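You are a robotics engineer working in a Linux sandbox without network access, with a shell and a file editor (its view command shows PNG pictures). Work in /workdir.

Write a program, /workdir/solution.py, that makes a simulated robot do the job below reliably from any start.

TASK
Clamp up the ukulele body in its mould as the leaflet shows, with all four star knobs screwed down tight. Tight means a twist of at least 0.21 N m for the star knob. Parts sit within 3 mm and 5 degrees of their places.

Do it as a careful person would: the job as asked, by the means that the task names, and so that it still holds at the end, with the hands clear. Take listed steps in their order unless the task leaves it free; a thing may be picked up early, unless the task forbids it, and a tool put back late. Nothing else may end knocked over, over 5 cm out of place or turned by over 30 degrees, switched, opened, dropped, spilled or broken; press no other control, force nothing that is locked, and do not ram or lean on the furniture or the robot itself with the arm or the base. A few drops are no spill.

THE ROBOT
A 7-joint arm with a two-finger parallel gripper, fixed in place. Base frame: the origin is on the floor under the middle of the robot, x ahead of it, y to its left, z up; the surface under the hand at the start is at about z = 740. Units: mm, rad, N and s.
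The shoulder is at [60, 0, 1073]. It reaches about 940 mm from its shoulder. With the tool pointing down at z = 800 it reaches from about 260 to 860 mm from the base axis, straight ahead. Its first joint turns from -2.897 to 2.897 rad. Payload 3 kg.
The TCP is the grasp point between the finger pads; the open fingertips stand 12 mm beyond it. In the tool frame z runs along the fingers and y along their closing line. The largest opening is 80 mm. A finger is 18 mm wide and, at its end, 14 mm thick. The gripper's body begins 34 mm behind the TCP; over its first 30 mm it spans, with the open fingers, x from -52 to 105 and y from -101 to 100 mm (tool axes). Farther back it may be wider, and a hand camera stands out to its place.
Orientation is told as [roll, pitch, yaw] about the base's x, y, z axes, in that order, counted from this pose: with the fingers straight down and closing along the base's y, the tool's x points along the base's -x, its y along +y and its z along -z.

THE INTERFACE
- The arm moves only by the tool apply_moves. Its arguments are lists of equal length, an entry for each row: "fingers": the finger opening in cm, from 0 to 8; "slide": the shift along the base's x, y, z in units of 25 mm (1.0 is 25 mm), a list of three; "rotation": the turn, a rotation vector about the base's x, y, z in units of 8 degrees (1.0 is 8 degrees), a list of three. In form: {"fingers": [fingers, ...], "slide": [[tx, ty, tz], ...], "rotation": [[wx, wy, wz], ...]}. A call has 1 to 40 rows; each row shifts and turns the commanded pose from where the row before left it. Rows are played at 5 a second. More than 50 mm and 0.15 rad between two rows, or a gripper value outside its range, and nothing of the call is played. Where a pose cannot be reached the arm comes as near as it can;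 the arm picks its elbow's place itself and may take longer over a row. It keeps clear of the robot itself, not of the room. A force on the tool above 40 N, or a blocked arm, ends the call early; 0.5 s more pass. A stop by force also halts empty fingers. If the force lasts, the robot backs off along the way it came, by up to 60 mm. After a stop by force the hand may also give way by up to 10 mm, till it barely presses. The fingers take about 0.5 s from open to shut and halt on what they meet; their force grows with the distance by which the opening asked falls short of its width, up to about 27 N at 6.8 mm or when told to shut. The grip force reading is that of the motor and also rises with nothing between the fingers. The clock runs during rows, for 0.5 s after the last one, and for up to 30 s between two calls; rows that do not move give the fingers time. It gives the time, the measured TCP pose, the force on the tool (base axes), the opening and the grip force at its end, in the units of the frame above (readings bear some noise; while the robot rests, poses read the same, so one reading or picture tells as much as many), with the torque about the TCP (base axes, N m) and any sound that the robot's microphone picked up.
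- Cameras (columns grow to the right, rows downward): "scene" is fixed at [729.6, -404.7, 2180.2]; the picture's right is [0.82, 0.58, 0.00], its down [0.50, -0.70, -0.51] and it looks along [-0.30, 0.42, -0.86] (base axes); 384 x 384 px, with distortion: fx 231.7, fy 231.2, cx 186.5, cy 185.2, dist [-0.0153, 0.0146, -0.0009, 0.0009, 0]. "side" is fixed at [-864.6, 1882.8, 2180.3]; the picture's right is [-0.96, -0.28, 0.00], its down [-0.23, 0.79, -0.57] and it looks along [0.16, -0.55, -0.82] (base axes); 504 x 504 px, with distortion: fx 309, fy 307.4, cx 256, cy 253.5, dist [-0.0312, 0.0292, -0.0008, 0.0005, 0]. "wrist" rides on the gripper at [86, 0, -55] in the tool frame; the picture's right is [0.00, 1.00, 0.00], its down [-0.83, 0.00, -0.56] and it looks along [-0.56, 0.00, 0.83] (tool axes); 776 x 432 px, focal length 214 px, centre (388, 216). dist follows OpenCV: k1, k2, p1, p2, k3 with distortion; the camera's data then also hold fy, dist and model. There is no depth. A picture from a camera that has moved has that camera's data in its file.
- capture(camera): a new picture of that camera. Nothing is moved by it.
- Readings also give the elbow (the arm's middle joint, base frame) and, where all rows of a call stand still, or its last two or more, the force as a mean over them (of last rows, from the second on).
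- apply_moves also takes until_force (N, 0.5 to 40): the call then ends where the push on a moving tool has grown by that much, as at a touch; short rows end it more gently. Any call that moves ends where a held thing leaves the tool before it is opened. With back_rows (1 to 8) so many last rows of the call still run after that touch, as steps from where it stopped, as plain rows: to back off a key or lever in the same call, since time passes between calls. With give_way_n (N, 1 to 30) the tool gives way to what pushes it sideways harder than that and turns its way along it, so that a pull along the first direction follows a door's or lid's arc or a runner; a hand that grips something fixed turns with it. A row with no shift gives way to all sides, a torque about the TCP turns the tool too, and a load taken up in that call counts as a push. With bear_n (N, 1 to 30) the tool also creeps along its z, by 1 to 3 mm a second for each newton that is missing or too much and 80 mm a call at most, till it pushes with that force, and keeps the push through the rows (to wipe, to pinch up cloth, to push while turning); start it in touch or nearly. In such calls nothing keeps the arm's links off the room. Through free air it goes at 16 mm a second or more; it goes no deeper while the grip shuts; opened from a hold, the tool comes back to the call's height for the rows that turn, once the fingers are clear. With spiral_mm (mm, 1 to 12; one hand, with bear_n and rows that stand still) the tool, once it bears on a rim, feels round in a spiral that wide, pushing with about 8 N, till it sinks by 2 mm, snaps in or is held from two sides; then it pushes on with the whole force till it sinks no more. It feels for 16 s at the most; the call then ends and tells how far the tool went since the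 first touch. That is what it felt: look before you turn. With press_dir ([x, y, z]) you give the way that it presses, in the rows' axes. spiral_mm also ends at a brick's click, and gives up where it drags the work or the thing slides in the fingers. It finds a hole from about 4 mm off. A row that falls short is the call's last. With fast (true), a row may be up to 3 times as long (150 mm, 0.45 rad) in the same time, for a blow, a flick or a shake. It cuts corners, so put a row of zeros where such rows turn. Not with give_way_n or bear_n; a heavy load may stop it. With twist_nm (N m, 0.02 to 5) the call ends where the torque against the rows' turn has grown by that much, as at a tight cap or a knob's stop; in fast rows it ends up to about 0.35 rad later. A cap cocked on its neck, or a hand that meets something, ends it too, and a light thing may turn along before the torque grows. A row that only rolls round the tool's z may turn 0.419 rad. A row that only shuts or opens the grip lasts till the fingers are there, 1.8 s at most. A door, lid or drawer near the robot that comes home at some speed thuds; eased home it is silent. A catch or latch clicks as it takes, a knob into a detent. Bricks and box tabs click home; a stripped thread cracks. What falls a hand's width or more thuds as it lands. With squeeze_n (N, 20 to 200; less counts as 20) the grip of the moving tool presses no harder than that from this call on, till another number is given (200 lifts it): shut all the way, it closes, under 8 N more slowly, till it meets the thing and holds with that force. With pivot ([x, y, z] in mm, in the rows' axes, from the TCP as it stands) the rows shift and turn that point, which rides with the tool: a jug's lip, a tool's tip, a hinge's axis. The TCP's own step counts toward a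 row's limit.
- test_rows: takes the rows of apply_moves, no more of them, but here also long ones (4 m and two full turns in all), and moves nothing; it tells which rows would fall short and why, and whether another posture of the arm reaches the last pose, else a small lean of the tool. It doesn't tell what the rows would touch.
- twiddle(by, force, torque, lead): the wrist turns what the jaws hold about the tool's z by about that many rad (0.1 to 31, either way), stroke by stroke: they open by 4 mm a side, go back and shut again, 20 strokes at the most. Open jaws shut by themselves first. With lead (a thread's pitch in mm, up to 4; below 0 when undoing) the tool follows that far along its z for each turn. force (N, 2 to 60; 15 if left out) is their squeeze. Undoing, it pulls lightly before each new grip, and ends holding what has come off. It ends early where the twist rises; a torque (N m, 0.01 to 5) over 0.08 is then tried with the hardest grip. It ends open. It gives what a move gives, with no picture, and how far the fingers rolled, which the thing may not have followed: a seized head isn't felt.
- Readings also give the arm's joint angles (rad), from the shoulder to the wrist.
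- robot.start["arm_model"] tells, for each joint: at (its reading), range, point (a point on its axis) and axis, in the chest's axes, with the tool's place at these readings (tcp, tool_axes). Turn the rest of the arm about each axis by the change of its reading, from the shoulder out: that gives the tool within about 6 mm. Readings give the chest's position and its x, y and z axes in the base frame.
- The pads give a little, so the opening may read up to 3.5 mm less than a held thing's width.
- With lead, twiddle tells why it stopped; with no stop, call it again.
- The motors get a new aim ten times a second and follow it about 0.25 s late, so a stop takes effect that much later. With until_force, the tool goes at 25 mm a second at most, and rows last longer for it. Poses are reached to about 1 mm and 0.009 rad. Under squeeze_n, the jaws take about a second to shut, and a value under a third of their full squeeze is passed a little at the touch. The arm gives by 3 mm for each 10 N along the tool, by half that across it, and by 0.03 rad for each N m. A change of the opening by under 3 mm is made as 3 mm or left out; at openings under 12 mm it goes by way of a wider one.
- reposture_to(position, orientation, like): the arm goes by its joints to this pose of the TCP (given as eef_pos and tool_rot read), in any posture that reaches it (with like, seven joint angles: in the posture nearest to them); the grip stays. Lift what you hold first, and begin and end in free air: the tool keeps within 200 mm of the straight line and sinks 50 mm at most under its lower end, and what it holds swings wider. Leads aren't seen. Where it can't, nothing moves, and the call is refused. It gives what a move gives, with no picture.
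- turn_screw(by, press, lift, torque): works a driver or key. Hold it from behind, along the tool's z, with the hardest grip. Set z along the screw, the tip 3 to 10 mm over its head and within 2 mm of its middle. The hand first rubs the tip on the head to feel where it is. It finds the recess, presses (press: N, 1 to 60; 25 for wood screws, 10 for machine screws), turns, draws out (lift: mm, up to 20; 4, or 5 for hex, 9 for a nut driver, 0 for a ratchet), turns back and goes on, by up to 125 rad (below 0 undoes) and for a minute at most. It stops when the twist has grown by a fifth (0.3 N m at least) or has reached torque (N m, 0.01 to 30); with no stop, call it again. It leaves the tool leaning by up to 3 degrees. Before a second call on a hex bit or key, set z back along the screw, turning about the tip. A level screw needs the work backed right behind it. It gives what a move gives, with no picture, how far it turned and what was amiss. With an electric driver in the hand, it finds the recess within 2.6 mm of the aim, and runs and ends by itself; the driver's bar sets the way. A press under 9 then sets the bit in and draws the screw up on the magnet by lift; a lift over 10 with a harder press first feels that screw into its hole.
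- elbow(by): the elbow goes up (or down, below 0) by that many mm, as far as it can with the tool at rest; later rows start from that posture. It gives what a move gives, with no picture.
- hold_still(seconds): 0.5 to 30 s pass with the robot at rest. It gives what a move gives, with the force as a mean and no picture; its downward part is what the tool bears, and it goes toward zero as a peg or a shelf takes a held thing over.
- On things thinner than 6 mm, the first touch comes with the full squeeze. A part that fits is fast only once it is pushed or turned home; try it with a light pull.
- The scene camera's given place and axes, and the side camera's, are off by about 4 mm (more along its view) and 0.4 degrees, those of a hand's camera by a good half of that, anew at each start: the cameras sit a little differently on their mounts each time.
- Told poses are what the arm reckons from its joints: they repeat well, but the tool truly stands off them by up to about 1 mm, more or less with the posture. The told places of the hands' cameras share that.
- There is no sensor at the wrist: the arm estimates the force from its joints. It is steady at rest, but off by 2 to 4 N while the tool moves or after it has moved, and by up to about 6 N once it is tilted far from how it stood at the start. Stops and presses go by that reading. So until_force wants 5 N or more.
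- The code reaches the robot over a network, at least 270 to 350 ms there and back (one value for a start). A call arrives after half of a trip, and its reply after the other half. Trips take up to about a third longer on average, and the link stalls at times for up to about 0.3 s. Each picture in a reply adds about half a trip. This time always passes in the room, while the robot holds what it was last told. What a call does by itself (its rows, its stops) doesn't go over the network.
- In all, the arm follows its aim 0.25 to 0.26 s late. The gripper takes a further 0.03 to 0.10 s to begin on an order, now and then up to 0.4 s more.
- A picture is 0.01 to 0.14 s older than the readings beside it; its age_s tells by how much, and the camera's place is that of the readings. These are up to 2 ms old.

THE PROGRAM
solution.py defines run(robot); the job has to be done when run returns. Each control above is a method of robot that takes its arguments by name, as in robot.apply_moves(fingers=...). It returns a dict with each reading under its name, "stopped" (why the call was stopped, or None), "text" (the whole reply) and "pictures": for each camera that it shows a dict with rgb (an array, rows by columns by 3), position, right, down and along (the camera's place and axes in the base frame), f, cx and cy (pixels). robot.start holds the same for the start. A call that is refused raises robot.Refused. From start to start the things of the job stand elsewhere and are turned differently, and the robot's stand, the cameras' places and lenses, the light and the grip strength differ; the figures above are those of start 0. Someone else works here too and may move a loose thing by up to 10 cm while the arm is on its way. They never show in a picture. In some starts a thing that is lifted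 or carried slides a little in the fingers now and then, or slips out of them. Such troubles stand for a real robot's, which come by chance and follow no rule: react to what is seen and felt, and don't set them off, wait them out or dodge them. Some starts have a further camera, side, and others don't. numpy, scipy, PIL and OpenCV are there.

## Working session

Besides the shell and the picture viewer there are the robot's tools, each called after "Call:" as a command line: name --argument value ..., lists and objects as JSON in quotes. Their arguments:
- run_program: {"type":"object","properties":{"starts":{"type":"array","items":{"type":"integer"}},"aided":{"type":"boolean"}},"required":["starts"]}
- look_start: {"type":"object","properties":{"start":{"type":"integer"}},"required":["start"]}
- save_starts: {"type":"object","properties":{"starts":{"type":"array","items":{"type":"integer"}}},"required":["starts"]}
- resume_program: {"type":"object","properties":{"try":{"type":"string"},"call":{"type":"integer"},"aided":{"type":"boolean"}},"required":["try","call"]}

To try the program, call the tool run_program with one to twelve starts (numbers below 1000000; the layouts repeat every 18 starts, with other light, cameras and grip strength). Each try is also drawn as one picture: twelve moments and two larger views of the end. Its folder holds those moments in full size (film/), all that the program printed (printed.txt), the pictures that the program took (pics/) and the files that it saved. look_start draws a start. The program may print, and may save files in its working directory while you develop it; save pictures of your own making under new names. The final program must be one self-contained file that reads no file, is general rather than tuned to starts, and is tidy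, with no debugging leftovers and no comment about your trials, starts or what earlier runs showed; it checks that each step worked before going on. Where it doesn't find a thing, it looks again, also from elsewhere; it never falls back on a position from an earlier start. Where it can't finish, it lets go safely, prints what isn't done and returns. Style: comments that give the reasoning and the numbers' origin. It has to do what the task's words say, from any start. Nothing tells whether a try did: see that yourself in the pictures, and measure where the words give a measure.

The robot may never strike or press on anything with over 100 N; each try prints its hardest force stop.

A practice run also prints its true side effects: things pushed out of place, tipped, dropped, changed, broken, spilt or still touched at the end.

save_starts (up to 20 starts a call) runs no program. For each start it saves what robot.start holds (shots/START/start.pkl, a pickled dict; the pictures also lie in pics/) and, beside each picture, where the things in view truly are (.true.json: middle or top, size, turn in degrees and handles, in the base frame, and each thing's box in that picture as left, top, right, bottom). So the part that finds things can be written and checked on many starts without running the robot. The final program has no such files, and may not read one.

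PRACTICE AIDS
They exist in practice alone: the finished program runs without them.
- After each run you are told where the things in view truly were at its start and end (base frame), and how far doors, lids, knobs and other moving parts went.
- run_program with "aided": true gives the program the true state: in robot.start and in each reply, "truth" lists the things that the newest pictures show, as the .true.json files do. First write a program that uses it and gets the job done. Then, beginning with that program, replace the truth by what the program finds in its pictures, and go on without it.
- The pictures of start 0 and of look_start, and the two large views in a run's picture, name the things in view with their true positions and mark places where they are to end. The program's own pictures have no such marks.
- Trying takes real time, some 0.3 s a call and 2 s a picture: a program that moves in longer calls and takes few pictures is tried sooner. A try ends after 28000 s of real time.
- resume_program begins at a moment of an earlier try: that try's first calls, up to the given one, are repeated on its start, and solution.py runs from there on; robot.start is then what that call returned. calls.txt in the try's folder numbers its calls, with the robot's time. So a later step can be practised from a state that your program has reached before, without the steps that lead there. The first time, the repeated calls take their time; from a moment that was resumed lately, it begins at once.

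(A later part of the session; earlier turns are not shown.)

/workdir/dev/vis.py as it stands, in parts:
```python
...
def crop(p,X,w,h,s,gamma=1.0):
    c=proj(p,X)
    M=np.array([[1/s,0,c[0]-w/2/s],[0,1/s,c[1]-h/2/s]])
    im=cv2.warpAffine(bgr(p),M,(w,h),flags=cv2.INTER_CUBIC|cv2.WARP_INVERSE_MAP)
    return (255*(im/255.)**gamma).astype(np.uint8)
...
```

Call:
run_program --starts '[252,253,254,255,256,257,258,259,260,261,262,263]'

```text
start 252: the program ran to its end; ended at 2542 s after 1295 calls; force stops 0; side effects: none; picture: runs/062_start252/film.png
truly, at the start (base frame, mm): bent side middle [427.0, -322.0, 778.0], turned 180.0 degrees; bent side middle [427.0, -208.0, 778.0], turned 180.0 degrees; neck block middle [712.0, -249.0, 751.0], turned -167.0 degrees; tail block middle [705.0, -140.0, 747.0], turned -85.0 degrees; waist spreader middle [692.0, -382.0, 749.0], turned -101.0 degrees; medium brace middle [575.0, -408.0, 766.0], turned -90.0 degrees; short brace middle [575.0, -325.0, 766.0], turned 0.0 degrees; long brace middle [395.0, -408.0, 766.0], turned -90.0 degrees; soundboard middle [460.0, 288.0, 768.0], turned 0.0 degrees; clamp bar middle [585.0, 20.0, 787.0], turned 0.0 degrees; clamp bar middle [637.0, 20.0, 787.0], turned 0.0 degrees; thick washer middle [370.0, 402.0, 764.0], turned -90.0 degrees; thick washer middle [440.0, 402.0, 764.0], turned -90.0 degrees; thick washer middle [510.0, 402.0, 764.0], turned -90.0 degrees; thick washer middle [580.0, 402.0, 764.0], turned -90.0 degrees; star knob middle [292.0, 440.0, 762.0], turned 130.0 degrees
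truly, at the end (base frame, mm): bent side middle [469.0, 20.0, 787.0], turned -90.0 degrees; bent side middle [385.0, 20.0, 787.0], turned -90.0 degrees; neck block middle [427.0, -81.0, 787.0], turned 90.0 degrees; tail block middle [427.0, 124.0, 787.0], turned 90.0 degrees; waist spreader middle [428.0, -7.0, 774.0], turned 90.0 degrees; medium brace middle [428.0, -60.0, 806.0], turned -90.0 degrees; short brace middle [428.0, 11.0, 806.0], turned -90.0 degrees; long brace middle [427.0, 74.0, 806.0], turned -90.0 degrees; soundboard middle [427.0, 20.0, 813.0], turned -90.0 degrees; clamp bar middle [427.0, 76.0, 822.0], turned -90.0 degrees; clamp bar middle [428.0, -53.0, 822.0], turned -90.0 degrees; thick washer middle [530.0, 76.0, 831.0], turned -179.0 degrees; thick washer middle [325.0, 76.0, 832.0], turned -135.0 degrees; star knob middle [324.0, 76.0, 843.0], turned 24.0 degrees; star knob middle [324.0, -54.0, 842.0], turned -26.0 degrees; star knob middle [530.0, -55.0, 842.0], turned -99.0 degrees
Trying again: a star knob doesn't run down its thread.
The body is clamped up in its mould, and all four star knobs are tight.

start 253: the program ran to its end; ended at 1925 s after 1000 calls; force stops 0; side effects: none; picture: runs/062_start253/film.png
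truly, at the start (base frame, mm): bent side middle [565.0, 109.0, 778.0], turned -135.0 degrees; bent side middle [484.0, 190.0, 778.0], turned -135.0 degrees; neck block middle [612.0, 376.0, 778.0], turned -139.0 degrees; tail block middle [745.0, 305.0, 747.0], turned -64.0 degrees; waist spreader middle [652.0, 283.0, 765.0], turned 32.0 degrees; medium brace middle [730.0, 153.0, 766.0], turned -45.0 degrees; short brace middle [672.0, 212.0, 766.0], turned 45.0 degrees; long brace middle [603.0, 26.0, 766.0], turned -45.0 degrees; soundboard middle [157.0, 564.0, 768.0], turned 45.0 degrees; clamp bar middle [435.0, 463.0, 787.0], turned 45.0 degrees; clamp bar middle [472.0, 500.0, 787.0], turned 45.0 degrees; star knob middle [-79.0, 631.0, 753.0], turned 56.0 degrees; star knob middle [162.0, 822.0, 762.0], turned 58.0 degrees; star knob middle [28.0, 724.0, 752.0], turned 129.0 degrees; star knob middle [114.0, 779.0, 762.0], turned -17.0 degrees; body mould middle [324.0, 352.0, 800.0], turned -45.0 degrees
truly, at the end (base frame, mm): bent side middle [355.0, 382.0, 787.0], turned -45.0 degrees; bent side middle [295.0, 322.0, 787.0], turned -45.0 degrees; neck block middle [396.0, 281.0, 787.0], turned -45.0 degrees; tail block middle [251.0, 426.0, 787.0], turned 135.0 degrees; waist spreader middle [344.0, 334.0, 774.0], turned -45.0 degrees; medium brace middle [381.0, 296.0, 806.0], turned -45.0 degrees; short brace middle [331.0, 347.0, 806.0], turned -45.0 degrees; long brace middle [286.0, 391.0, 806.0], turned -45.0 degrees; soundboard middle [325.0, 352.0, 813.0], turned -45.0 degrees; clamp bar middle [286.0, 392.0, 822.0], turned -45.0 degrees; clamp bar middle [377.0, 301.0, 822.0], turned -45.0 degrees; thick washer middle [359.0, 465.0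, 831.0], turned 180.0 degrees; thick washer middle [212.0, 320.0, 831.0], turned 178.0 degrees; star knob middle [450.0, 372.0, 842.0], turned -170.0 degrees; star knob middle [358.0, 464.0, 842.0], turned 12.0 degrees; star knob middle [304.0, 227.0, 842.0], turned -149.0 degrees
Trying again: the soundboard doesn't go in.
The body is clamped up in its mould, and all four star knobs are tight.

start 254: the program ran to its end; ended at 1856 s after 1000 calls; force stops 0; side effects: none; picture: runs/062_start254/film.png
truly, at the start (base frame, mm): bent side middle [671.0, 74.0, 778.0], turned -135.0 degrees; bent side middle [590.0, 155.0, 778.0], turned -135.0 degrees; neck block middle [720.0, 284.0, 778.0], turned -101.0 degrees; tail block middle [829.0, 294.0, 765.0], turned 146.0 degrees; waist spreader middle [882.0, 234.0, 749.0], turned 31.0 degrees; medium brace middle [837.0, 118.0, 766.0], turned -45.0 degrees; short brace middle [778.0, 177.0, 766.0], turned 45.0 degrees; long brace middle [709.0, -9.0, 766.0], turned -45.0 degrees; soundboard middle [263.0, 529.0, 768.0], turned 45.0 degrees; clamp bar middle [541.0, 428.0, 787.0], turned 45.0 degrees; clamp bar middle [578.0, 465.0, 787.0], turned 45.0 degrees; thick washer middle [119.0, 546.0, 764.0], turned -45.0 degrees; thick washer middle [168.0, 595.0, 764.0], turned -45.0 degrees; thick washer middle [218.0, 645.0, 764.0], turned -45.0 degrees; thick washer middle [267.0, 694.0, 764.0], turned -45.0 degrees; star knob middle [86.0, 520.0, 762.0], turned 158.0 degrees
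truly, at the end (base frame, mm): bent side middle [461.0, 347.0, 787.0], turned -45.0 degrees; bent side middle [401.0, 287.0, 787.0], turned -45.0 degrees; tail block middle [357.0, 392.0, 787.0], turned -45.0 degrees; waist spreader middle [449.0, 298.0, 774.0], turned -46.0 degrees; soundboard middle [431.0, 317.0, 813.0], turned -45.0 degrees; clamp bar middle [392.0, 357.0, 822.0], turned -45.0 degrees; clamp bar middle [484.0, 264.0, 822.0], turned -45.0 degrees; thick washer middle [464.0, 429.0, 831.0], turned -180.0 degrees; thick washer middle [409.0, 192.0, 831.0], turned -159.0 degrees; star knob middle [410.0, 192.0, 842.0], turned -49.0 degrees; star knob middle [556.0, 337.0, 842.0], turned 109.0 degrees; star knob middle [465.0, 429.0, 842.0], turned 167.0 degrees; star knob middle [318.0, 284.0, 842.0], turned 42.0 degrees; body mould middle [431.0, 317.0, 800.0], turned -45.0 degrees; mould workboard middle [463.0, 350.0, 759.0], turned -45.0 degrees; mould leaflet middle [692.0, 576.0, 873.0], turned -47.0 degrees
truly, parts that move: care kit box right lid wing turns from 90 (shut) to 0 (open) degrees: 0 at the start, 0 to 0 on the way, 0 at the end
Trying again: a part slipped from the fingers.
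Trying again: one end of the medium brace stands high.
Trying again: the star knob isn't where it was.
The body is clamped up in its mould, and all four star knobs are tight.

start 255: the program ran to its end; ended at 2331 s after 1183 calls; force stops 0; side effects: none; picture: runs/062_start255/film.png
truly, at the start (base frame, mm): bent side middle [427.0, -272.0, 778.0], turned 180.0 degrees; bent side middle [427.0, -158.0, 778.0], turned 180.0 degrees; neck block middle [619.0, -172.0, 778.0], turned 18.0 degrees; tail block middle [707.0, -181.0, 747.0], turned 43.0 degrees; waist spreader middle [656.0, -278.0, 765.0], turned -34.0 degrees; medium brace middle [575.0, -358.0, 766.0], turned -90.0 degrees; short brace middle [575.0, -275.0, 766.0], turned 0.0 degrees; long brace middle [395.0, -358.0, 766.0], turned -90.0 degrees; soundboard middle [460.0, 338.0, 768.0], turned 0.0 degrees; clamp bar middle [585.0, 70.0, 787.0], turned 0.0 degrees; clamp bar middle [637.0, 70.0, 787.0], turned 0.0 degrees; thick washer middle [510.0, 452.0, 764.0], turned -90.0 degrees; thick washer middle [580.0, 452.0, 764.0], turned -90.0 degrees; star knob middle [277.0, 375.0, 752.0], turned 76.0 degrees; star knob middle [422.0, 525.0, 762.0], turned -37.0 degrees; body mould middle [428.0, 70.0, 800.0], turned -90.0 degrees
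truly, at the end (base frame, mm): bent side middle [471.0, 70.0, 787.0], turned -90.0 degrees; bent side middle [386.0, 70.0, 787.0], turned -90.0 degrees; neck block middle [428.0, -31.0, 787.0], turned 89.0 degrees; tail block middle [429.0, 174.0, 787.0], turned 91.0 degrees; waist spreader middle [428.0, 44.0, 774.0], turned -90.0 degrees; soundboard middle [428.0, 70.0, 813.0], turned -90.0 degrees; clamp bar middle [428.0, 126.0, 822.0], turned -90.0 degrees; clamp bar middle [428.0, -3.0, 822.0], turned -90.0 degrees; thick washer middle [531.0, 126.0, 832.0], turned 168.0 degrees; thick washer middle [325.0, -2.0, 832.0], turned -111.0 degrees; star knob middle [530.0, -4.0, 843.0], turned 169.0 degrees; star knob middle [531.0, 126.0, 843.0], turned 151.0 degrees; star knob middle [324.0, -3.0, 843.0], turned -121.0 degrees; body mould middle [428.0, 70.0, 800.0], turned -90.0 degrees; mould workboard middle [475.0, 70.0, 759.0], turned -90.0 degrees; mould leaflet middle [827.0, 150.0, 873.0], turned -86.0 degrees
truly, parts that move: care kit box right lid wing turns from 90 (shut) to 0 (open) degrees: 0 at the start, 0 to 0 on the way, 0 at the end; care kit box right side turns from 90 (shut) to 0 (open) degrees: 0 at the start, 0 to 0 on the way, 0 at the end; care kit box right front ear turns from 90 (shut) to 0 (open) degrees: -0 at the start, -0 to -0 on the way, -0 at the end
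Trying again: the tail block isn't where it was.
Trying again: a part slipped from the fingers.
The body is clamped up in its mould, and all four star knobs are tight.

start 256: the program ran to its end; ended at 1777 s after 900 calls; force stops 0; side effects: none; picture: runs/062_start256/film.png
truly, at the start (base frame, mm): bent side middle [577.0, -322.0, 778.0], turned -180.0 degrees; bent side middle [577.0, -208.0, 778.0], turned -180.0 degrees; neck block middle [839.0, -258.0, 765.0], turned -161.0 degrees; tail block middle [831.0, -329.0, 765.0], turned 160.0 degrees; waist spreader middle [776.0, -295.0, 765.0], turned 11.0 degrees; medium brace middle [725.0, -408.0, 766.0], turned -90.0 degrees; short brace middle [725.0, -325.0, 766.0], turned 0.0 degrees; long brace middle [545.0, -408.0, 766.0], turned -90.0 degrees; soundboard middle [610.0, 288.0, 768.0], turned 0.0 degrees; clamp bar middle [735.0, 20.0, 787.0], turned 0.0 degrees; clamp bar middle [787.0, 20.0, 787.0], turned 0.0 degrees; thick washer middle [520.0, 402.0, 764.0], turned -90.0 degrees; thick washer middle [590.0, 402.0, 764.0], turned -90.0 degrees; thick washer middle [660.0, 402.0, 764.0], turned -90.0 degrees; thick washer middle [730.0, 402.0, 764.0], turned -90.0 degrees; star knob middle [506.0, 450.0, 762.0], turned -84.0 degrees
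truly, at the end (base frame, mm): bent side middle [619.0, 20.0, 787.0], turned -90.0 degrees; bent side middle [534.0, 20.0, 787.0], turned -90.0 degrees; neck block middle [576.0, -80.0, 787.0], turned -90.0 degrees; tail block middle [577.0, 124.0, 787.0], turned 89.0 degrees; waist spreader middle [577.0, -6.0, 774.0], turned -90.0 degrees; medium brace middle [575.0, -60.0, 806.0], turned -90.0 degrees; short brace middle [577.0, 13.0, 806.0], turned -90.0 degrees; long brace middle [576.0, 75.0, 806.0], turned -90.0 degrees; soundboard middle [577.0, 20.0, 813.0], turned -90.0 degrees; clamp bar middle [578.0, 76.0, 822.0], turned -90.0 degrees; clamp bar middle [577.0, -53.0, 822.0], turned -90.0 degrees; thick washer middle [679.0, 76.0, 832.0], turned 168.0 degrees; thick washer middle [474.0, -53.0, 832.0], turned 158.0 degrees; star knob middle [680.0, 76.0, 843.0], turned -95.0 degrees; star knob middle [473.0, -53.0, 843.0], turned 28.0 degrees; star knob middle [679.0, -54.0, 843.0], turned -77.0 degrees
Trying again: a part slipped from the fingers.
The body is clamped up in its mould, and all four star knobs are tight.

start 257: the program ran to its end; ended at 1868 s after 926 calls; force stops 0; side effects: none; picture: runs/062_start257/film.png
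truly, at the start (base frame, mm): bent side middle [601.0, 74.0, 778.0], turned -135.0 degrees; bent side middle [519.0, 155.0, 778.0], turned -135.0 degrees; neck block middle [647.0, 343.0, 778.0], turned 142.0 degrees; tail block middle [809.0, 247.0, 747.0], turned 126.0 degrees; waist spreader middle [749.0, 294.0, 760.0], turned 159.0 degrees; medium brace middle [766.0, 118.0, 766.0], turned -45.0 degrees; short brace middle [707.0, 177.0, 766.0], turned 45.0 degrees; long brace middle [639.0, -9.0, 766.0], turned -45.0 degrees; soundboard middle [192.0, 529.0, 768.0], turned 45.0 degrees; clamp bar middle [470.0, 428.0, 787.0], turned 45.0 degrees; clamp bar middle [507.0, 465.0, 787.0], turned 45.0 degrees; thick washer middle [98.0, 595.0, 764.0], turned -45.0 degrees; thick washer middle [147.0, 645.0, 764.0], turned -45.0 degrees; thick washer middle [197.0, 694.0, 764.0], turned -45.0 degrees; star knob middle [-47.0, 594.0, 753.0], turned 43.0 degrees; star knob middle [37.0, 606.0, 762.0], turned -45.0 degrees
truly, at the end (base frame, mm): bent side middle [390.0, 346.0, 787.0], turned -45.0 degrees; bent side middle [330.0, 287.0, 787.0], turned -45.0 degrees; neck block middle [431.0, 245.0, 787.0], turned 135.0 degrees; tail block middle [286.0, 391.0, 787.0], turned -45.0 degrees; waist spreader middle [379.0, 298.0, 774.0], turned 135.0 degrees; medium brace middle [416.0, 260.0, 806.0], turned -45.0 degrees; short brace middle [365.0, 311.0, 806.0], turned -45.0 degrees; long brace middle [321.0, 356.0, 806.0], turned -45.0 degrees; soundboard middle [360.0, 316.0, 813.0], turned -45.0 degrees; clamp bar middle [321.0, 356.0, 822.0], turned -45.0 degrees; clamp bar middle [412.0, 264.0, 822.0], turned -45.0 degrees; thick washer middle [393.0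, 428.0, 832.0], turned -114.0 degrees; thick washer middle [247.0, 284.0, 832.0], turned -113.0 degrees; thick washer middle [484.0, 336.0, 832.0], turned -110.0 degrees; thick washer middle [339.0, 190.0, 832.0], turned -111.0 degrees; star knob middle [339.0, 191.0, 843.0], turned 144.0 degrees
Trying again: a part slipped from the fingers.
Trying again: the star knob isn't where it was.
The body is clamped up in its mould, and all four star knobs are tight.

start 258: the program ran to its end; ended at 1709 s after 860 calls; force stops 0; side effects: none; picture: runs/062_start258/film.png
truly, at the start (base frame, mm): bent side middle [671.0, 145.0, 778.0], turned -135.0 degrees; bent side middle [590.0, 226.0, 778.0], turned -135.0 degrees; neck block middle [716.0, 423.0, 778.0], turned 55.0 degrees; tail block middle [826.0, 341.0, 765.0], turned -140.0 degrees; waist spreader middle [773.0, 332.0, 765.0], turned 29.0 degrees; medium brace middle [837.0, 189.0, 766.0], turned -45.0 degrees; short brace middle [778.0, 247.0, 766.0], turned 45.0 degrees; long brace middle [709.0, 62.0, 766.0], turned -45.0 degrees; soundboard middle [263.0, 600.0, 768.0], turned 45.0 degrees; clamp bar middle [541.0, 499.0, 787.0], turned 45.0 degrees; clamp bar middle [578.0, 535.0, 787.0], turned 45.0 degrees; star knob middle [354.0, 757.0, 762.0], turned -32.0 degrees; body mould middle [430.0, 387.0, 800.0], turned -45.0 degrees; mould workboard middle [463.0, 421.0, 759.0], turned -45.0 degrees
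truly, at the end (base frame, mm): bent side middle [461.0, 417.0, 787.0], turned -45.0 degrees; bent side middle [400.0, 357.0, 787.0], turned -45.0 degrees; neck block middle [501.0, 316.0, 787.0], turned 135.0 degrees; tail block middle [357.0, 461.0, 787.0], turned -45.0 degrees; waist spreader middle [450.0, 369.0, 774.0], turned -45.0 degrees; long brace middle [392.0, 426.0, 806.0], turned -45.0 degrees; soundboard middle [431.0, 387.0, 813.0], turned -45.0 degrees; clamp bar middle [392.0, 427.0, 822.0], turned -45.0 degrees; clamp bar middle [483.0, 335.0, 822.0], turned -45.0 degrees; thick washer middle [464.0, 499.0, 832.0], turned 161.0 degrees; thick washer middle [319.0, 354.0, 832.0], turned 164.0 degrees; thick washer middle [410.0, 261.0, 832.0], turned 164.0 degrees; star knob middle [318.0, 354.0, 843.0], turned -13.0 degrees; star knob middle [410.0, 262.0, 843.0], turned -128.0 degrees; star knob middle [556.0, 407.0, 843.0], turned -118.0 degrees; star knob middle [464.0, 500.0, 843.0], turned -127.0 degrees
The body is clamped up in its mould, and all four star knobs are tight.

start 259: the program ran to its end; ended at 1958 s after 1009 calls; force stops 0; side effects: none; picture: runs/062_start259/film.png
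truly, at the start (base frame, mm): bent side middle [565.0, 109.0, 778.0], turned -135.0 degrees; bent side middle [484.0, 190.0, 778.0], turned -135.0 degrees; neck block middle [723.0, 336.0, 751.0], turned -116.0 degrees; tail block middle [763.0, 308.0, 747.0], turned -125.0 degrees; waist spreader middle [704.0, 244.0, 765.0], turned 45.0 degrees; medium brace middle [730.0, 153.0, 766.0], turned -45.0 degrees; short brace middle [672.0, 212.0, 766.0], turned 45.0 degrees; long brace middle [603.0, 26.0, 766.0], turned -45.0 degrees; soundboard middle [157.0, 564.0, 768.0], turned 45.0 degrees; clamp bar middle [435.0, 463.0, 787.0], turned 45.0 degrees; clamp bar middle [472.0, 500.0, 787.0], turned 45.0 degrees; body mould middle [324.0, 352.0, 800.0], turned -45.0 degrees; mould workboard middle [357.0, 385.0, 759.0], turned -45.0 degrees; mould leaflet middle [580.0, 586.0, 873.0], turned -45.0 degrees
truly, at the end (base frame, mm): bent side middle [355.0, 382.0, 787.0], turned -45.0 degrees; bent side middle [295.0, 322.0, 787.0], turned -45.0 degrees; neck block middle [396.0, 281.0, 787.0], turned 136.0 degrees; waist spreader middle [344.0, 333.0, 774.0], turned -45.0 degrees; soundboard middle [325.0, 352.0, 813.0], turned -45.0 degrees; clamp bar middle [286.0, 392.0, 822.0], turned -45.0 degrees; clamp bar middle [377.0, 300.0, 822.0], turned -45.0 degrees; thick washer middle [358.0, 464.0, 832.0], turned -70.0 degrees; thick washer middle [304.0, 227.0, 832.0], turned -69.0 degrees; star knob middle [358.0, 464.0, 843.0], turned -139.0 degrees; star knob middle [450.0, 372.0, 843.0], turned -129.0 degrees; star knob middle [304.0, 227.0, 843.0], turned -154.0 degrees; body mould middle [324.0, 352.0, 800.0], turned -45.0 degrees; mould workboard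 middle [357.0, 385.0, 759.0], turned -45.0 degrees; mould leaflet middle [581.0, 588.0, 873.0], turned -45.0 degrees
Trying again: a part slipped from the fingers.
Trying again: one end of the long brace stands high.
Trying again: a part slipped from the fingers.
The body is clamped up in its mould, and all four star knobs are tight.

start 260: the program ran to its end; ended at 2492 s after 1196 calls; force stops 0; side effects: none; picture: runs/062_start260/film.png
truly, at the start (base frame, mm): bent side middle [427.0, -272.0, 778.0], turned 180.0 degrees; bent side middle [427.0, -158.0, 778.0], turned 180.0 degrees; neck block middle [620.0, -155.0, 778.0], turned -72.0 degrees; tail block middle [655.0, -90.0, 778.0], turned -61.0 degrees; waist spreader middle [693.0, -350.0, 760.0], turned 120.0 degrees; medium brace middle [575.0, -358.0, 766.0], turned -90.0 degrees; short brace middle [575.0, -275.0, 766.0], turned 0.0 degrees; long brace middle [395.0, -358.0, 766.0], turned -90.0 degrees; soundboard middle [460.0, 338.0, 768.0], turned 0.0 degrees; clamp bar middle [585.0, 70.0, 787.0], turned 0.0 degrees; clamp bar middle [637.0, 70.0, 787.0], turned 0.0 degrees; thick washer middle [370.0, 452.0, 764.0], turned -90.0 degrees; thick washer middle [440.0, 452.0, 764.0], turned -90.0 degrees; thick washer middle [510.0, 452.0, 764.0], turned -90.0 degrees; thick washer middle [580.0, 452.0, 764.0], turned -90.0 degrees; star knob middle [376.0, 578.0, 749.0], turned -120.0 degrees
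truly, at the end (base frame, mm): bent side middle [469.0, 70.0, 787.0], turned -90.0 degrees; bent side middle [385.0, 70.0, 787.0], turned -90.0 degrees; neck block middle [427.0, -31.0, 787.0], turned -90.0 degrees; tail block middle [428.0, 174.0, 787.0], turned -89.0 degrees; waist spreader middle [428.0, 44.0, 774.0], turned 90.0 degrees; medium brace middle [428.0, -10.0, 806.0], turned -90.0 degrees; short brace middle [428.0, 61.0, 806.0], turned -90.0 degrees; long brace middle [427.0, 124.0, 806.0], turned -90.0 degrees; soundboard middle [427.0, 69.0, 813.0], turned -90.0 degrees; clamp bar middle [428.0, 126.0, 822.0], turned -90.0 degrees; clamp bar middle [428.0, -4.0, 822.0], turned -90.0 degrees; thick washer middle [530.0, 126.0, 832.0], turned 157.0 degrees; thick washer middle [325.0, 126.0, 832.0], turned -136.0 degrees; star knob middle [531.0, 125.0, 843.0], turned 51.0 degrees; star knob middle [325.0, 126.0, 843.0], turned 131.0 degrees; star knob middle [530.0, -5.0, 843.0], turned 154.0 degrees
Trying again: the fingers didn't get hold of the clamp bar.
The body is clamped up in its mould, and all four star knobs are tight.

start 261: the program ran to its end; ended at 1892 s after 978 calls; force stops 0; side effects: none; picture: runs/062_start261/film.png
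truly, at the start (base frame, mm): bent side middle [636.0, 109.0, 778.0], turned -135.0 degrees; bent side middle [555.0, 190.0, 778.0], turned -135.0 degrees; neck block middle [757.0, 355.0, 765.0], turned 164.0 degrees; tail block middle [695.0, 333.0, 778.0], turned -64.0 degrees; waist spreader middle [828.0, 298.0, 749.0], turned -91.0 degrees; medium brace middle [801.0, 153.0, 766.0], turned -45.0 degrees; short brace middle [742.0, 212.0, 766.0], turned 45.0 degrees; long brace middle [674.0, 26.0, 766.0], turned -45.0 degrees; soundboard middle [228.0, 564.0, 768.0], turned 45.0 degrees; clamp bar middle [506.0, 463.0, 787.0], turned 45.0 degrees; clamp bar middle [542.0, 500.0, 787.0], turned 45.0 degrees; thick washer middle [232.0, 730.0, 764.0], turned -45.0 degrees; star knob middle [-56.0, 606.0, 749.0], turned -109.0 degrees; star knob middle [6.0, 641.0, 749.0], turned -148.0 degrees; star knob middle [83.0, 651.0, 762.0], turned -149.0 degrees; star knob middle [212.0, 815.0, 762.0], turned 104.0 degrees
truly, at the end (base frame, mm): bent side middle [425.0, 382.0, 787.0], turned -45.0 degrees; bent side middle [364.0, 322.0, 787.0], turned -45.0 degrees; neck block middle [466.0, 281.0, 787.0], turned 135.0 degrees; tail block middle [321.0, 427.0, 787.0], turned -45.0 degrees; waist spreader middle [413.0, 334.0, 774.0], turned 135.0 degrees; medium brace middle [450.0, 295.0, 806.0], turned -45.0 degrees; short brace middle [400.0, 347.0, 806.0], turned -45.0 degrees; long brace middle [356.0, 391.0, 806.0], turned -45.0 degrees; soundboard middle [394.0, 352.0, 813.0], turned -45.0 degrees; clamp bar middle [355.0, 393.0, 822.0], turned -45.0 degrees; clamp bar middle [447.0, 300.0, 822.0], turned -46.0 degrees; thick washer middle [428.0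, 465.0, 831.0], turned -136.0 degrees; thick washer middle [374.0, 227.0, 831.0], turned -112.0 degrees; star knob middle [282.0, 319.0, 842.0], turned -55.0 degrees; star knob middle [520.0, 372.0, 842.0], turned -70.0 degrees; star knob middle [373.0, 227.0, 842.0], turned -1.0 degrees
The body is clamped up in its mould, and all four star knobs are tight.

start 262: the program ran to its end; ended at 1982 s after 1016 calls; force stops 0; side effects: none; picture: runs/062_start262/film.png
truly, at the start (base frame, mm): bent side middle [565.0, 109.0, 778.0], turned -135.0 degrees; bent side middle [484.0, 190.0, 778.0], turned -135.0 degrees; neck block middle [737.0, 229.0, 778.0], turned 94.0 degrees; tail block middle [664.0, 398.0, 759.0], turned 110.0 degrees; waist spreader middle [694.0, 352.0, 749.0], turned -173.0 degrees; medium brace middle [730.0, 153.0, 766.0], turned -45.0 degrees; short brace middle [672.0, 212.0, 766.0], turned 45.0 degrees; long brace middle [603.0, 26.0, 766.0], turned -45.0 degrees; soundboard middle [157.0, 564.0, 768.0], turned 45.0 degrees; clamp bar middle [435.0, 463.0, 787.0], turned 45.0 degrees; clamp bar middle [472.0, 500.0, 787.0], turned 45.0 degrees; thick washer middle [13.0, 581.0, 764.0], turned -45.0 degrees; thick washer middle [62.0, 631.0, 764.0], turned -45.0 degrees; thick washer middle [112.0, 680.0, 764.0], turned -45.0 degrees; thick washer middle [161.0, 730.0, 764.0], turned -45.0 degrees; star knob middle [-30.0, 567.0, 762.0], turned 145.0 degrees
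truly, at the end (base frame, mm): bent side middle [356.0, 383.0, 787.0], turned -46.0 degrees; bent side middle [295.0, 323.0, 787.0], turned -45.0 degrees; neck block middle [395.0, 282.0, 787.0], turned 136.0 degrees; tail block middle [251.0, 427.0, 787.0], turned 135.0 degrees; waist spreader middle [343.0, 335.0, 774.0], turned 134.0 degrees; medium brace middle [381.0, 296.0, 806.0], turned -45.0 degrees; short brace middle [331.0, 347.0, 806.0], turned -45.0 degrees; long brace middle [286.0, 391.0, 806.0], turned -45.0 degrees; soundboard middle [325.0, 353.0, 813.0], turned -46.0 degrees; clamp bar middle [287.0, 393.0, 822.0], turned -45.0 degrees; clamp bar middle [378.0, 300.0, 822.0], turned -46.0 degrees; thick washer middle [360.0, 465.0, 832.0], turned -70.0 degrees; thick washer middle [303.0, 228.0, 832.0], turned -65.0 degrees; star knob middle [450.0, 372.0, 843.0], turned 101.0 degrees; star knob middle [359.0, 465.0, 843.0], turned 115.0 degrees; star knob middle [304.0, 228.0, 843.0], turned -99.0 degrees
Trying again: the washer doesn't go in.
The body is clamped up in its mould, and all four star knobs are tight.

start 263: the program ran to its end; ended at 1861 s after 947 calls; force stops 0; side effects: none; picture: runs/062_start263/film.png
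truly, at the start (base frame, mm): bent side middle [636.0, 109.0, 778.0], turned -135.0 degrees; bent side middle [555.0, 190.0, 778.0], turned -135.0 degrees; neck block middle [760.0, 394.0, 764.0], turned 144.0 degrees; tail block middle [810.0, 242.0, 778.0], turned -8.0 degrees; waist spreader middle [672.0, 394.0, 765.0], turned -120.0 degrees; medium brace middle [801.0, 153.0, 766.0], turned -45.0 degrees; short brace middle [742.0, 212.0, 766.0], turned 45.0 degrees; long brace middle [674.0, 26.0, 766.0], turned -45.0 degrees; soundboard middle [228.0, 564.0, 768.0], turned 45.0 degrees; clamp bar middle [506.0, 463.0, 787.0], turned 45.0 degrees; clamp bar middle [542.0, 500.0, 787.0], turned 45.0 degrees; thick washer middle [232.0, 730.0, 764.0], turned -45.0 degrees; star knob middle [6.0, 550.0, 762.0], turned 48.0 degrees; star knob middle [32.0, 590.0, 762.0], turned 31.0 degrees; star knob middle [71.0, 719.0, 753.0], turned 43.0 degrees; star knob middle [74.0, 773.0, 749.0], turned -143.0 degrees
truly, at the end (base frame, mm): bent side middle [425.0, 382.0, 787.0], turned -45.0 degrees; bent side middle [365.0, 322.0, 787.0], turned -45.0 degrees; neck block middle [466.0, 281.0, 787.0], turned -45.0 degrees; tail block middle [321.0, 427.0, 787.0], turned 135.0 degrees; waist spreader middle [414.0, 334.0, 774.0], turned 135.0 degrees; soundboard middle [395.0, 352.0, 813.0], turned -45.0 degrees; clamp bar middle [356.0, 391.0, 822.0], turned -45.0 degrees; clamp bar middle [447.0, 300.0, 822.0], turned -45.0 degrees; thick washer middle [428.0, 464.0, 832.0], turned -145.0 degrees; thick washer middle [375.0, 227.0, 832.0], turned -160.0 degrees; star knob middle [520.0, 373.0, 843.0], turned -79.0 degrees; star knob middle [283.0, 319.0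, 842.0], turned -133.0 degrees; star knob middle [375.0, 227.0, 842.0], turned -122.0 degrees; star knob middle [429.0, 465.0, 843.0], turned -101.0 degrees; body mould middle [395.0, 352.0, 800.0], turned -45.0 degrees; mould workboard middle [428.0, 385.0, 759.0], turned -45.0 degrees
truly, parts that move: care kit box right lid wing turns from 90 (shut) to 0 (open) degrees: 0 at the start, 0 to 0 on the way, 0 at the end; care kit box right back ear turns from 90 (shut) to 0 (open) degrees: 0 at the start, 0 to 0 on the way, 0 at the end; care kit box right side turns from 90 (shut) to 0 (open) degrees: 0 at the start, 0 to 0 on the way, 0 at the end
The body is clamped up in its mould, and all four star knobs are tight.
```

```bash
cd /workdir; ls runs/062_start252 runs/062_start252/film; ls runs/062_start252/pics | tail -4; python3 - <<'E'
from PIL import Image, ImageDraw
import glob
for b,rs in enumerate((range(252,258),range(258,264))):
    W=Image.new('RGB',(1552,1296))
    for i,s in enumerate(rs):
        f=sorted(glob.glob(f'runs/062_start{s}/film/*'))
        f=[x for x in f if 'wrist' in x and x.endswith('png')] or f
        im=Image.open(f'runs/062_start{s}/film.png'); im=im.crop((640,600,1280,1000)).resize((776,485)).crop((0,26,776,458))
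        ImageDraw.Draw(im).text((5,5),str(s),fill=(255,0,0))
        W.paste(im,(776*(i%2),432*(i//2)))
    W.save(f'/tmp/end{b}.png')
E
```

```text
runs/062_start252:
calls.txt
film
film.png
pics
printed.txt
solution.py

runs/062_start252/film:
00_0s.png
01_49s.png
02_126s.png
03_231s.png
04_406s.png
05_634s.png
06_871s.png
07_1139s.png
08_1409s.png
09_1735s.png
10_2134s.png
11_2542s.png
939_wrist.json
939_wrist.png
990_wrist.json
990_wrist.png
```

```bash
cd /workdir; python3 - <<'E'
from PIL import Image, ImageDraw
import glob,os
for b,rs in enumerate((range(252,258),range(258,264))):
    W=Image.new('RGB',(1552,1296))
    for i,s in enumerate(rs):
        f=sorted(glob.glob(f'runs/062_start{s}/pics/*_wrist.png'),key=lambda x:int(os.path.basename(x).split('_')[0]))
        im=Image.open(f[-1]).convert('RGB'); ImageDraw.Draw(im).text((5,5),f'{s} {os.path.basename(f[-1])}',fill=(255,0,0))
        W.paste(im,(776*(i%2),432*(i//2)))
    W.save(f'/tmp/last{b}.png')
E
```

```text
(no output)
```

View /tmp/end0.png

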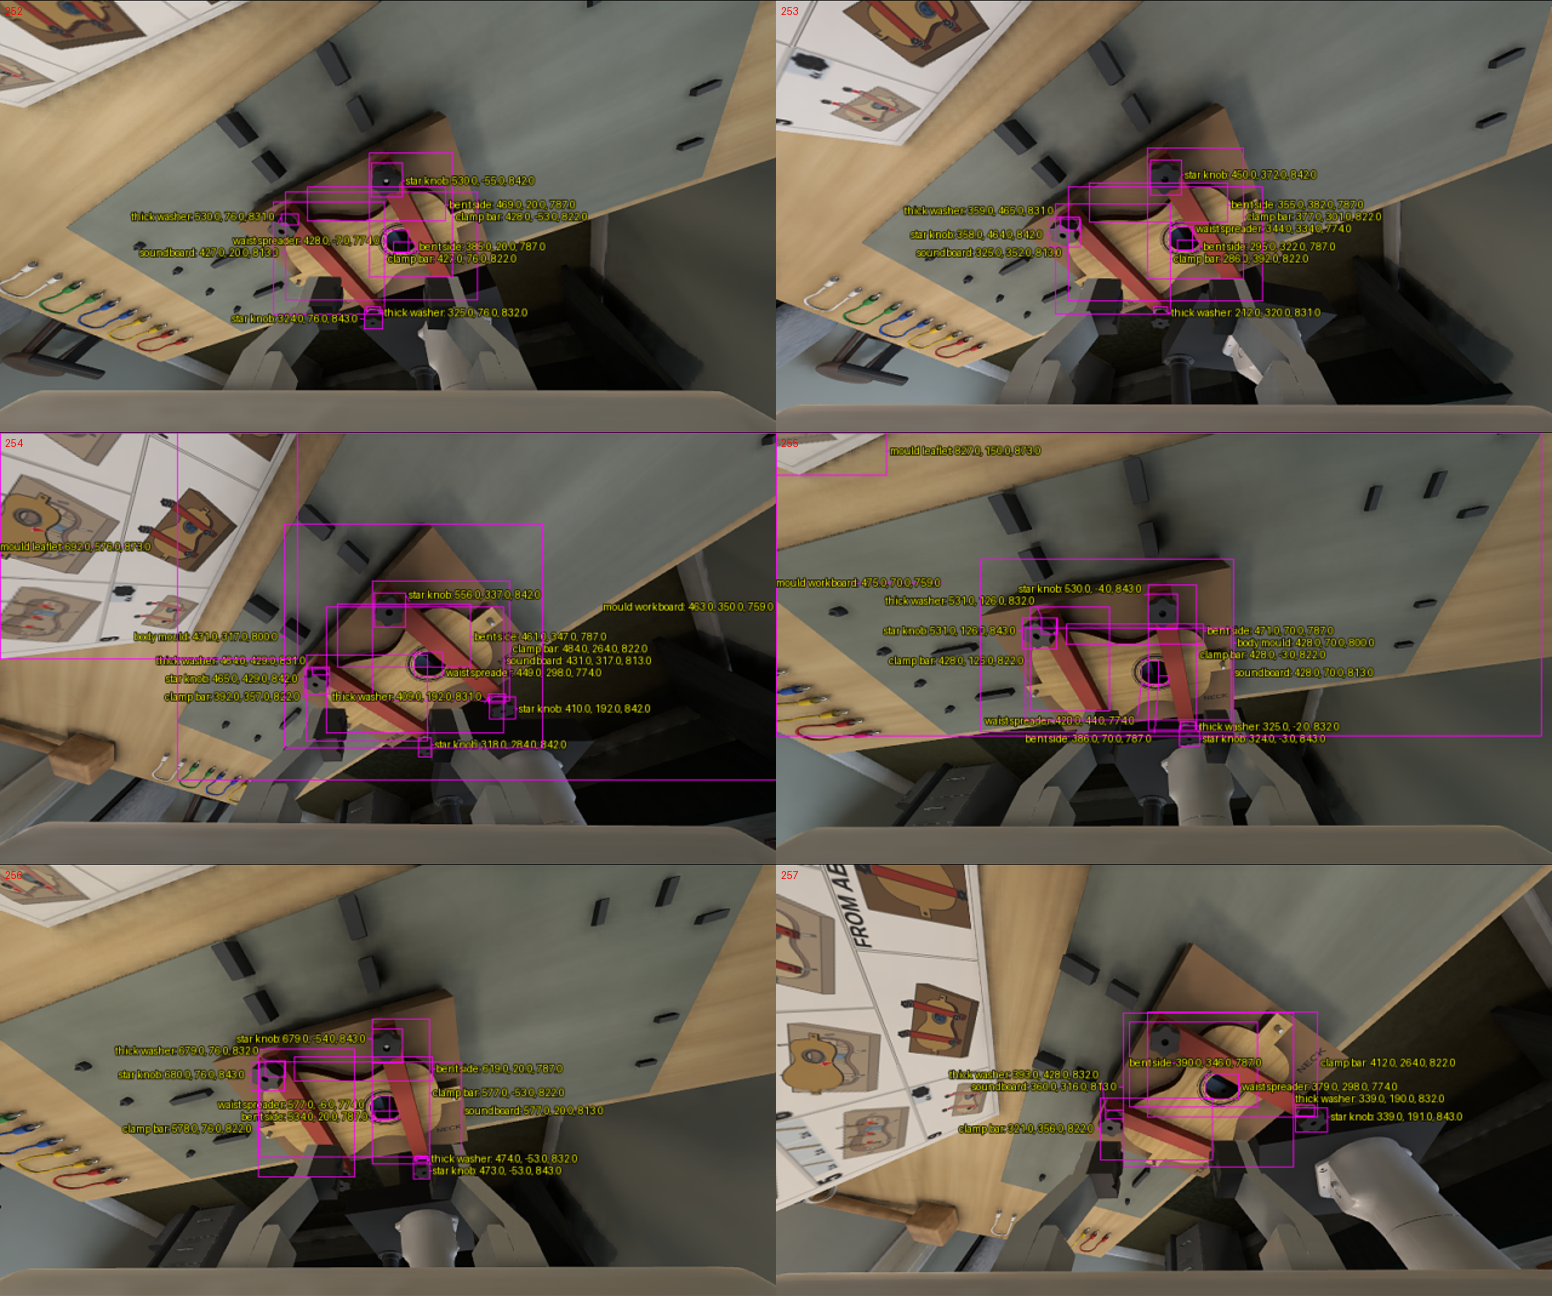

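View /tmp/end1.png

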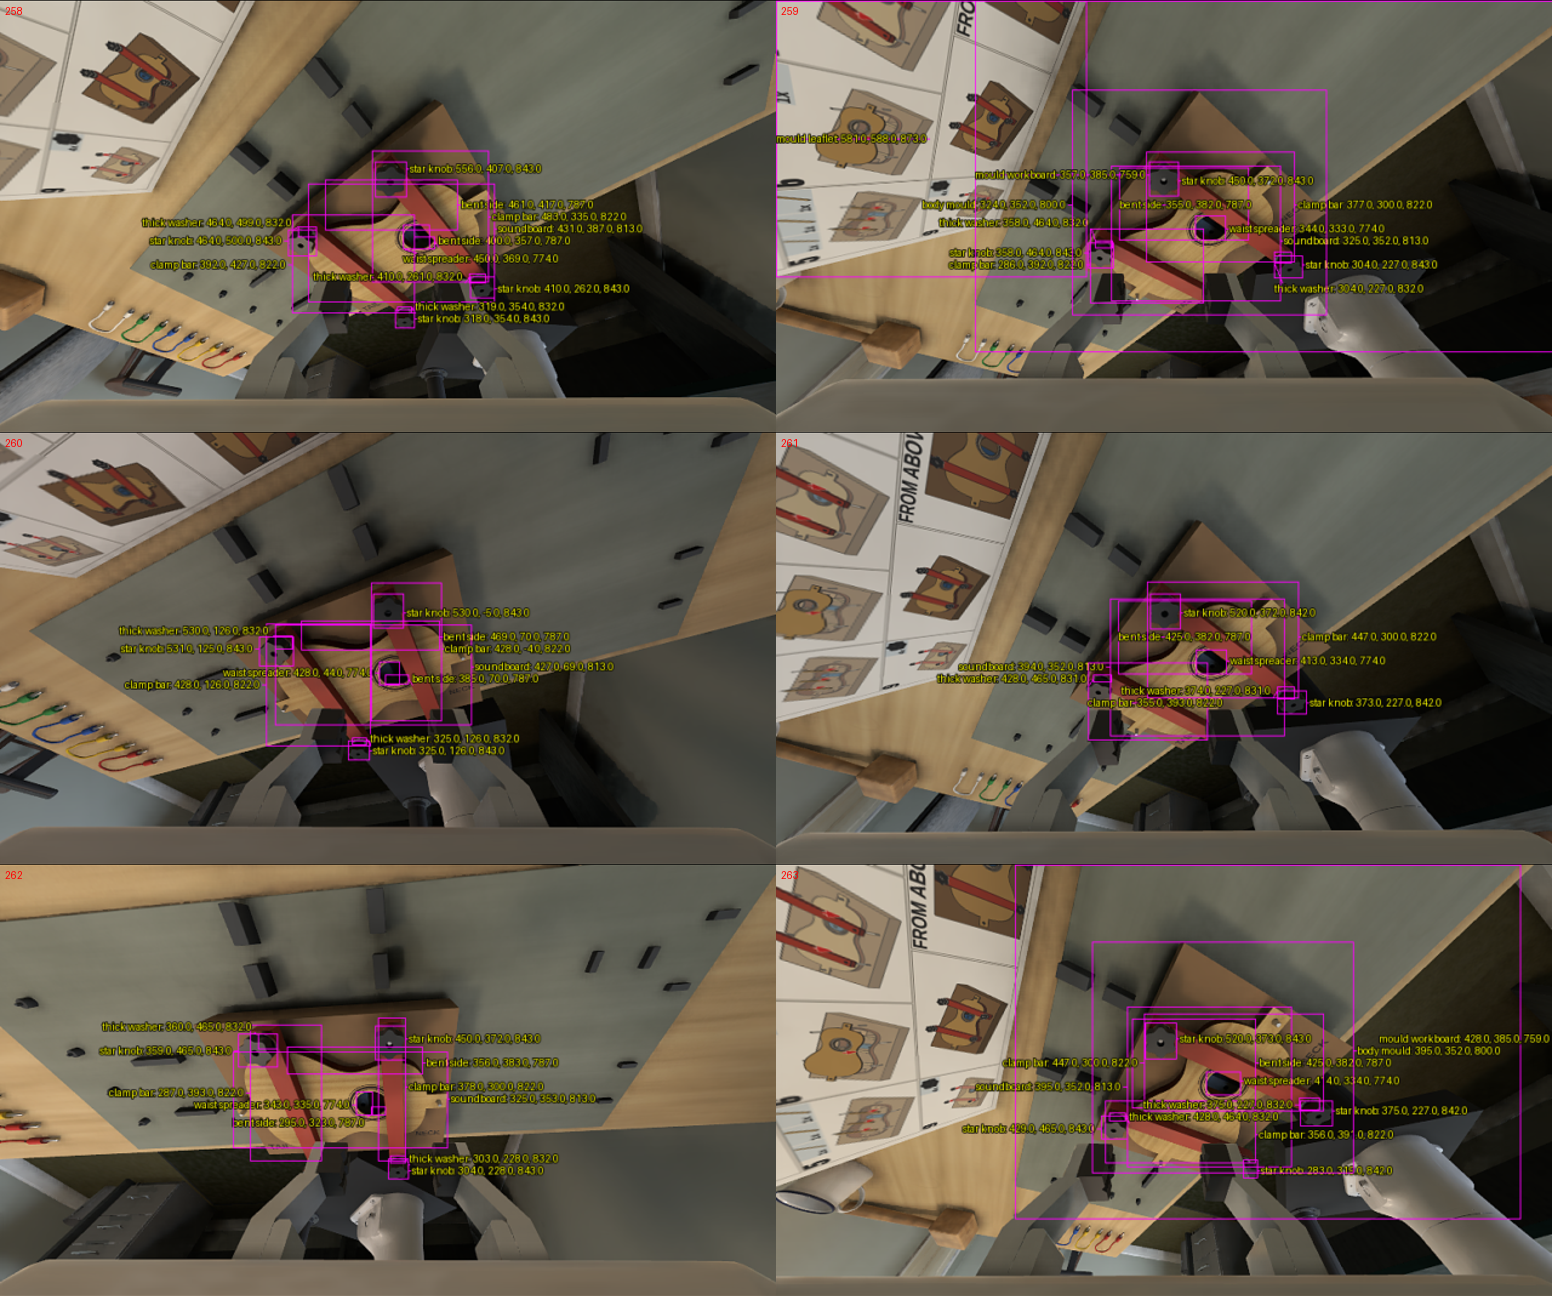

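```bash
cd /workdir; ls runs/062_start252/pics | grep png | sort -n | tr '\n' ' ' | cut -c1-1500; echo; grep -n capture runs/062_start252/calls.txt | awk -F: '{print $2}' | awk '{printf "%s(%d) ", $1, $2}' | tail -c 1100
```

```text
000_scene.png 000_side.png 000_wrist.png 007_wrist.png 010_wrist.png 015_wrist.png 019_wrist.png 023_wrist.png 027_wrist.png 031_wrist.png 035_wrist.png 038_wrist.png 042_wrist.png 046_wrist.png 050_wrist.png 054_wrist.png 058_wrist.png 062_wrist.png 066_wrist.png 069_wrist.png 073_wrist.png 077_wrist.png 085_wrist.png 090_wrist.png 097_wrist.png 101_wrist.png 109_wrist.png 115_wrist.png 121_wrist.png 125_wrist.png 135_wrist.png 141_wrist.png 145_wrist.png 153_wrist.png 159_wrist.png 163_wrist.png 170_wrist.png 175_wrist.png 180_wrist.png 184_wrist.png 191_wrist.png 198_wrist.png 201_wrist.png 209_wrist.png 215_wrist.png 218_wrist.png 226_wrist.png 230_wrist.png 235_wrist.png 239_wrist.png 246_wrist.png 252_wrist.png 256_wrist.png 263_wrist.png 269_wrist.png 273_wrist.png 280_wrist.png 286_wrist.png 292_wrist.png 297_wrist.png 304_wrist.png 308_wrist.png 315_wrist.png 320_wrist.png 323_wrist.png 326_wrist.png 334_wrist.png 338_wrist.png 343_wrist.png 346_wrist.png 349_wrist.png 357_wrist.png 361_wrist.png 366_wrist.png 369_wrist.png 375_wrist.png 382_wrist.png 386_wrist.png 391_wrist.png 394_wrist.png 403_wrist.png 407_wrist.png 412_wrist.png 415_wrist.png 426_wrist.png 430_wrist.png 435_wrist.png 438_wrist.png 446_wrist.png 450_wrist.png 455_wrist.png 458_wrist.png 465_wrist.png 469_wrist.png 474_wrist.png 478_wrist.png 485_wrist.png 489_wrist.png 494_wrist.png 497_wrist.png 505_wrist.png 509_wrist.png 514_wrist.png 517_wrist.png 520_wrist.png 523_wrist.png 526_wrist.png 529

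249(565) 254(572) 259(580) 266(595) 270(599) 276(613) 281(619) 284(623) 287(630) 294(643) 298(648) 303(654) 306(658) 309(666) 316(679) 320(683) 325(690) 328(694) 333(703) 340(717) 344(722) 349(729) 352(735) 360(751) 364(756) 369(764) 372(771) 382(790) 386(794) 391(802) 394(809) 401(823) 405(827) 410(834) 413(841) 420(854) 424(859) 429(865) 432(872) 439(887) 443(891) 448(898) 451(905) 458(919) 462(924) 467(930) 470(935) 473(940) 476(945) 479(950) 482(957) 489(971) 493(976) 498(983) 526(1038) 543(1071) 547(1080) 554(1094) 558(1099) 563(1105) 631(1244) 672(1326) 676(1337) 683(1354) 689(1362) 692(1367) 699(1381) 703(1386) 708(1393) 736(1451) 757(1491) 761(1504) 768(1522) 774(1531) 777(1536) 784(1549) 788(1553) 793(1560) 805(1582) 822(1613) 839(1645) 856(1678) 881(1728) 930(1829) 941(1853) 958(1890) 975(1924) 984(1943) 993(1961) 1010(2000) 1027(2035) 1036(2055) 1045(2072) 1062(2110) 1079(2141) 1088(2160) 1097(2176) 1114(2213) 1123(2230) 1132(2247) 1148(2275) 1162(2302) 1179(2329) 1194(2356) 1211(2392) 1221(2409) 1231(2429) 1241(2445) 1251(2463) 1261(2478) 1271(2497) 1281(2514) 1292(2533) 
```

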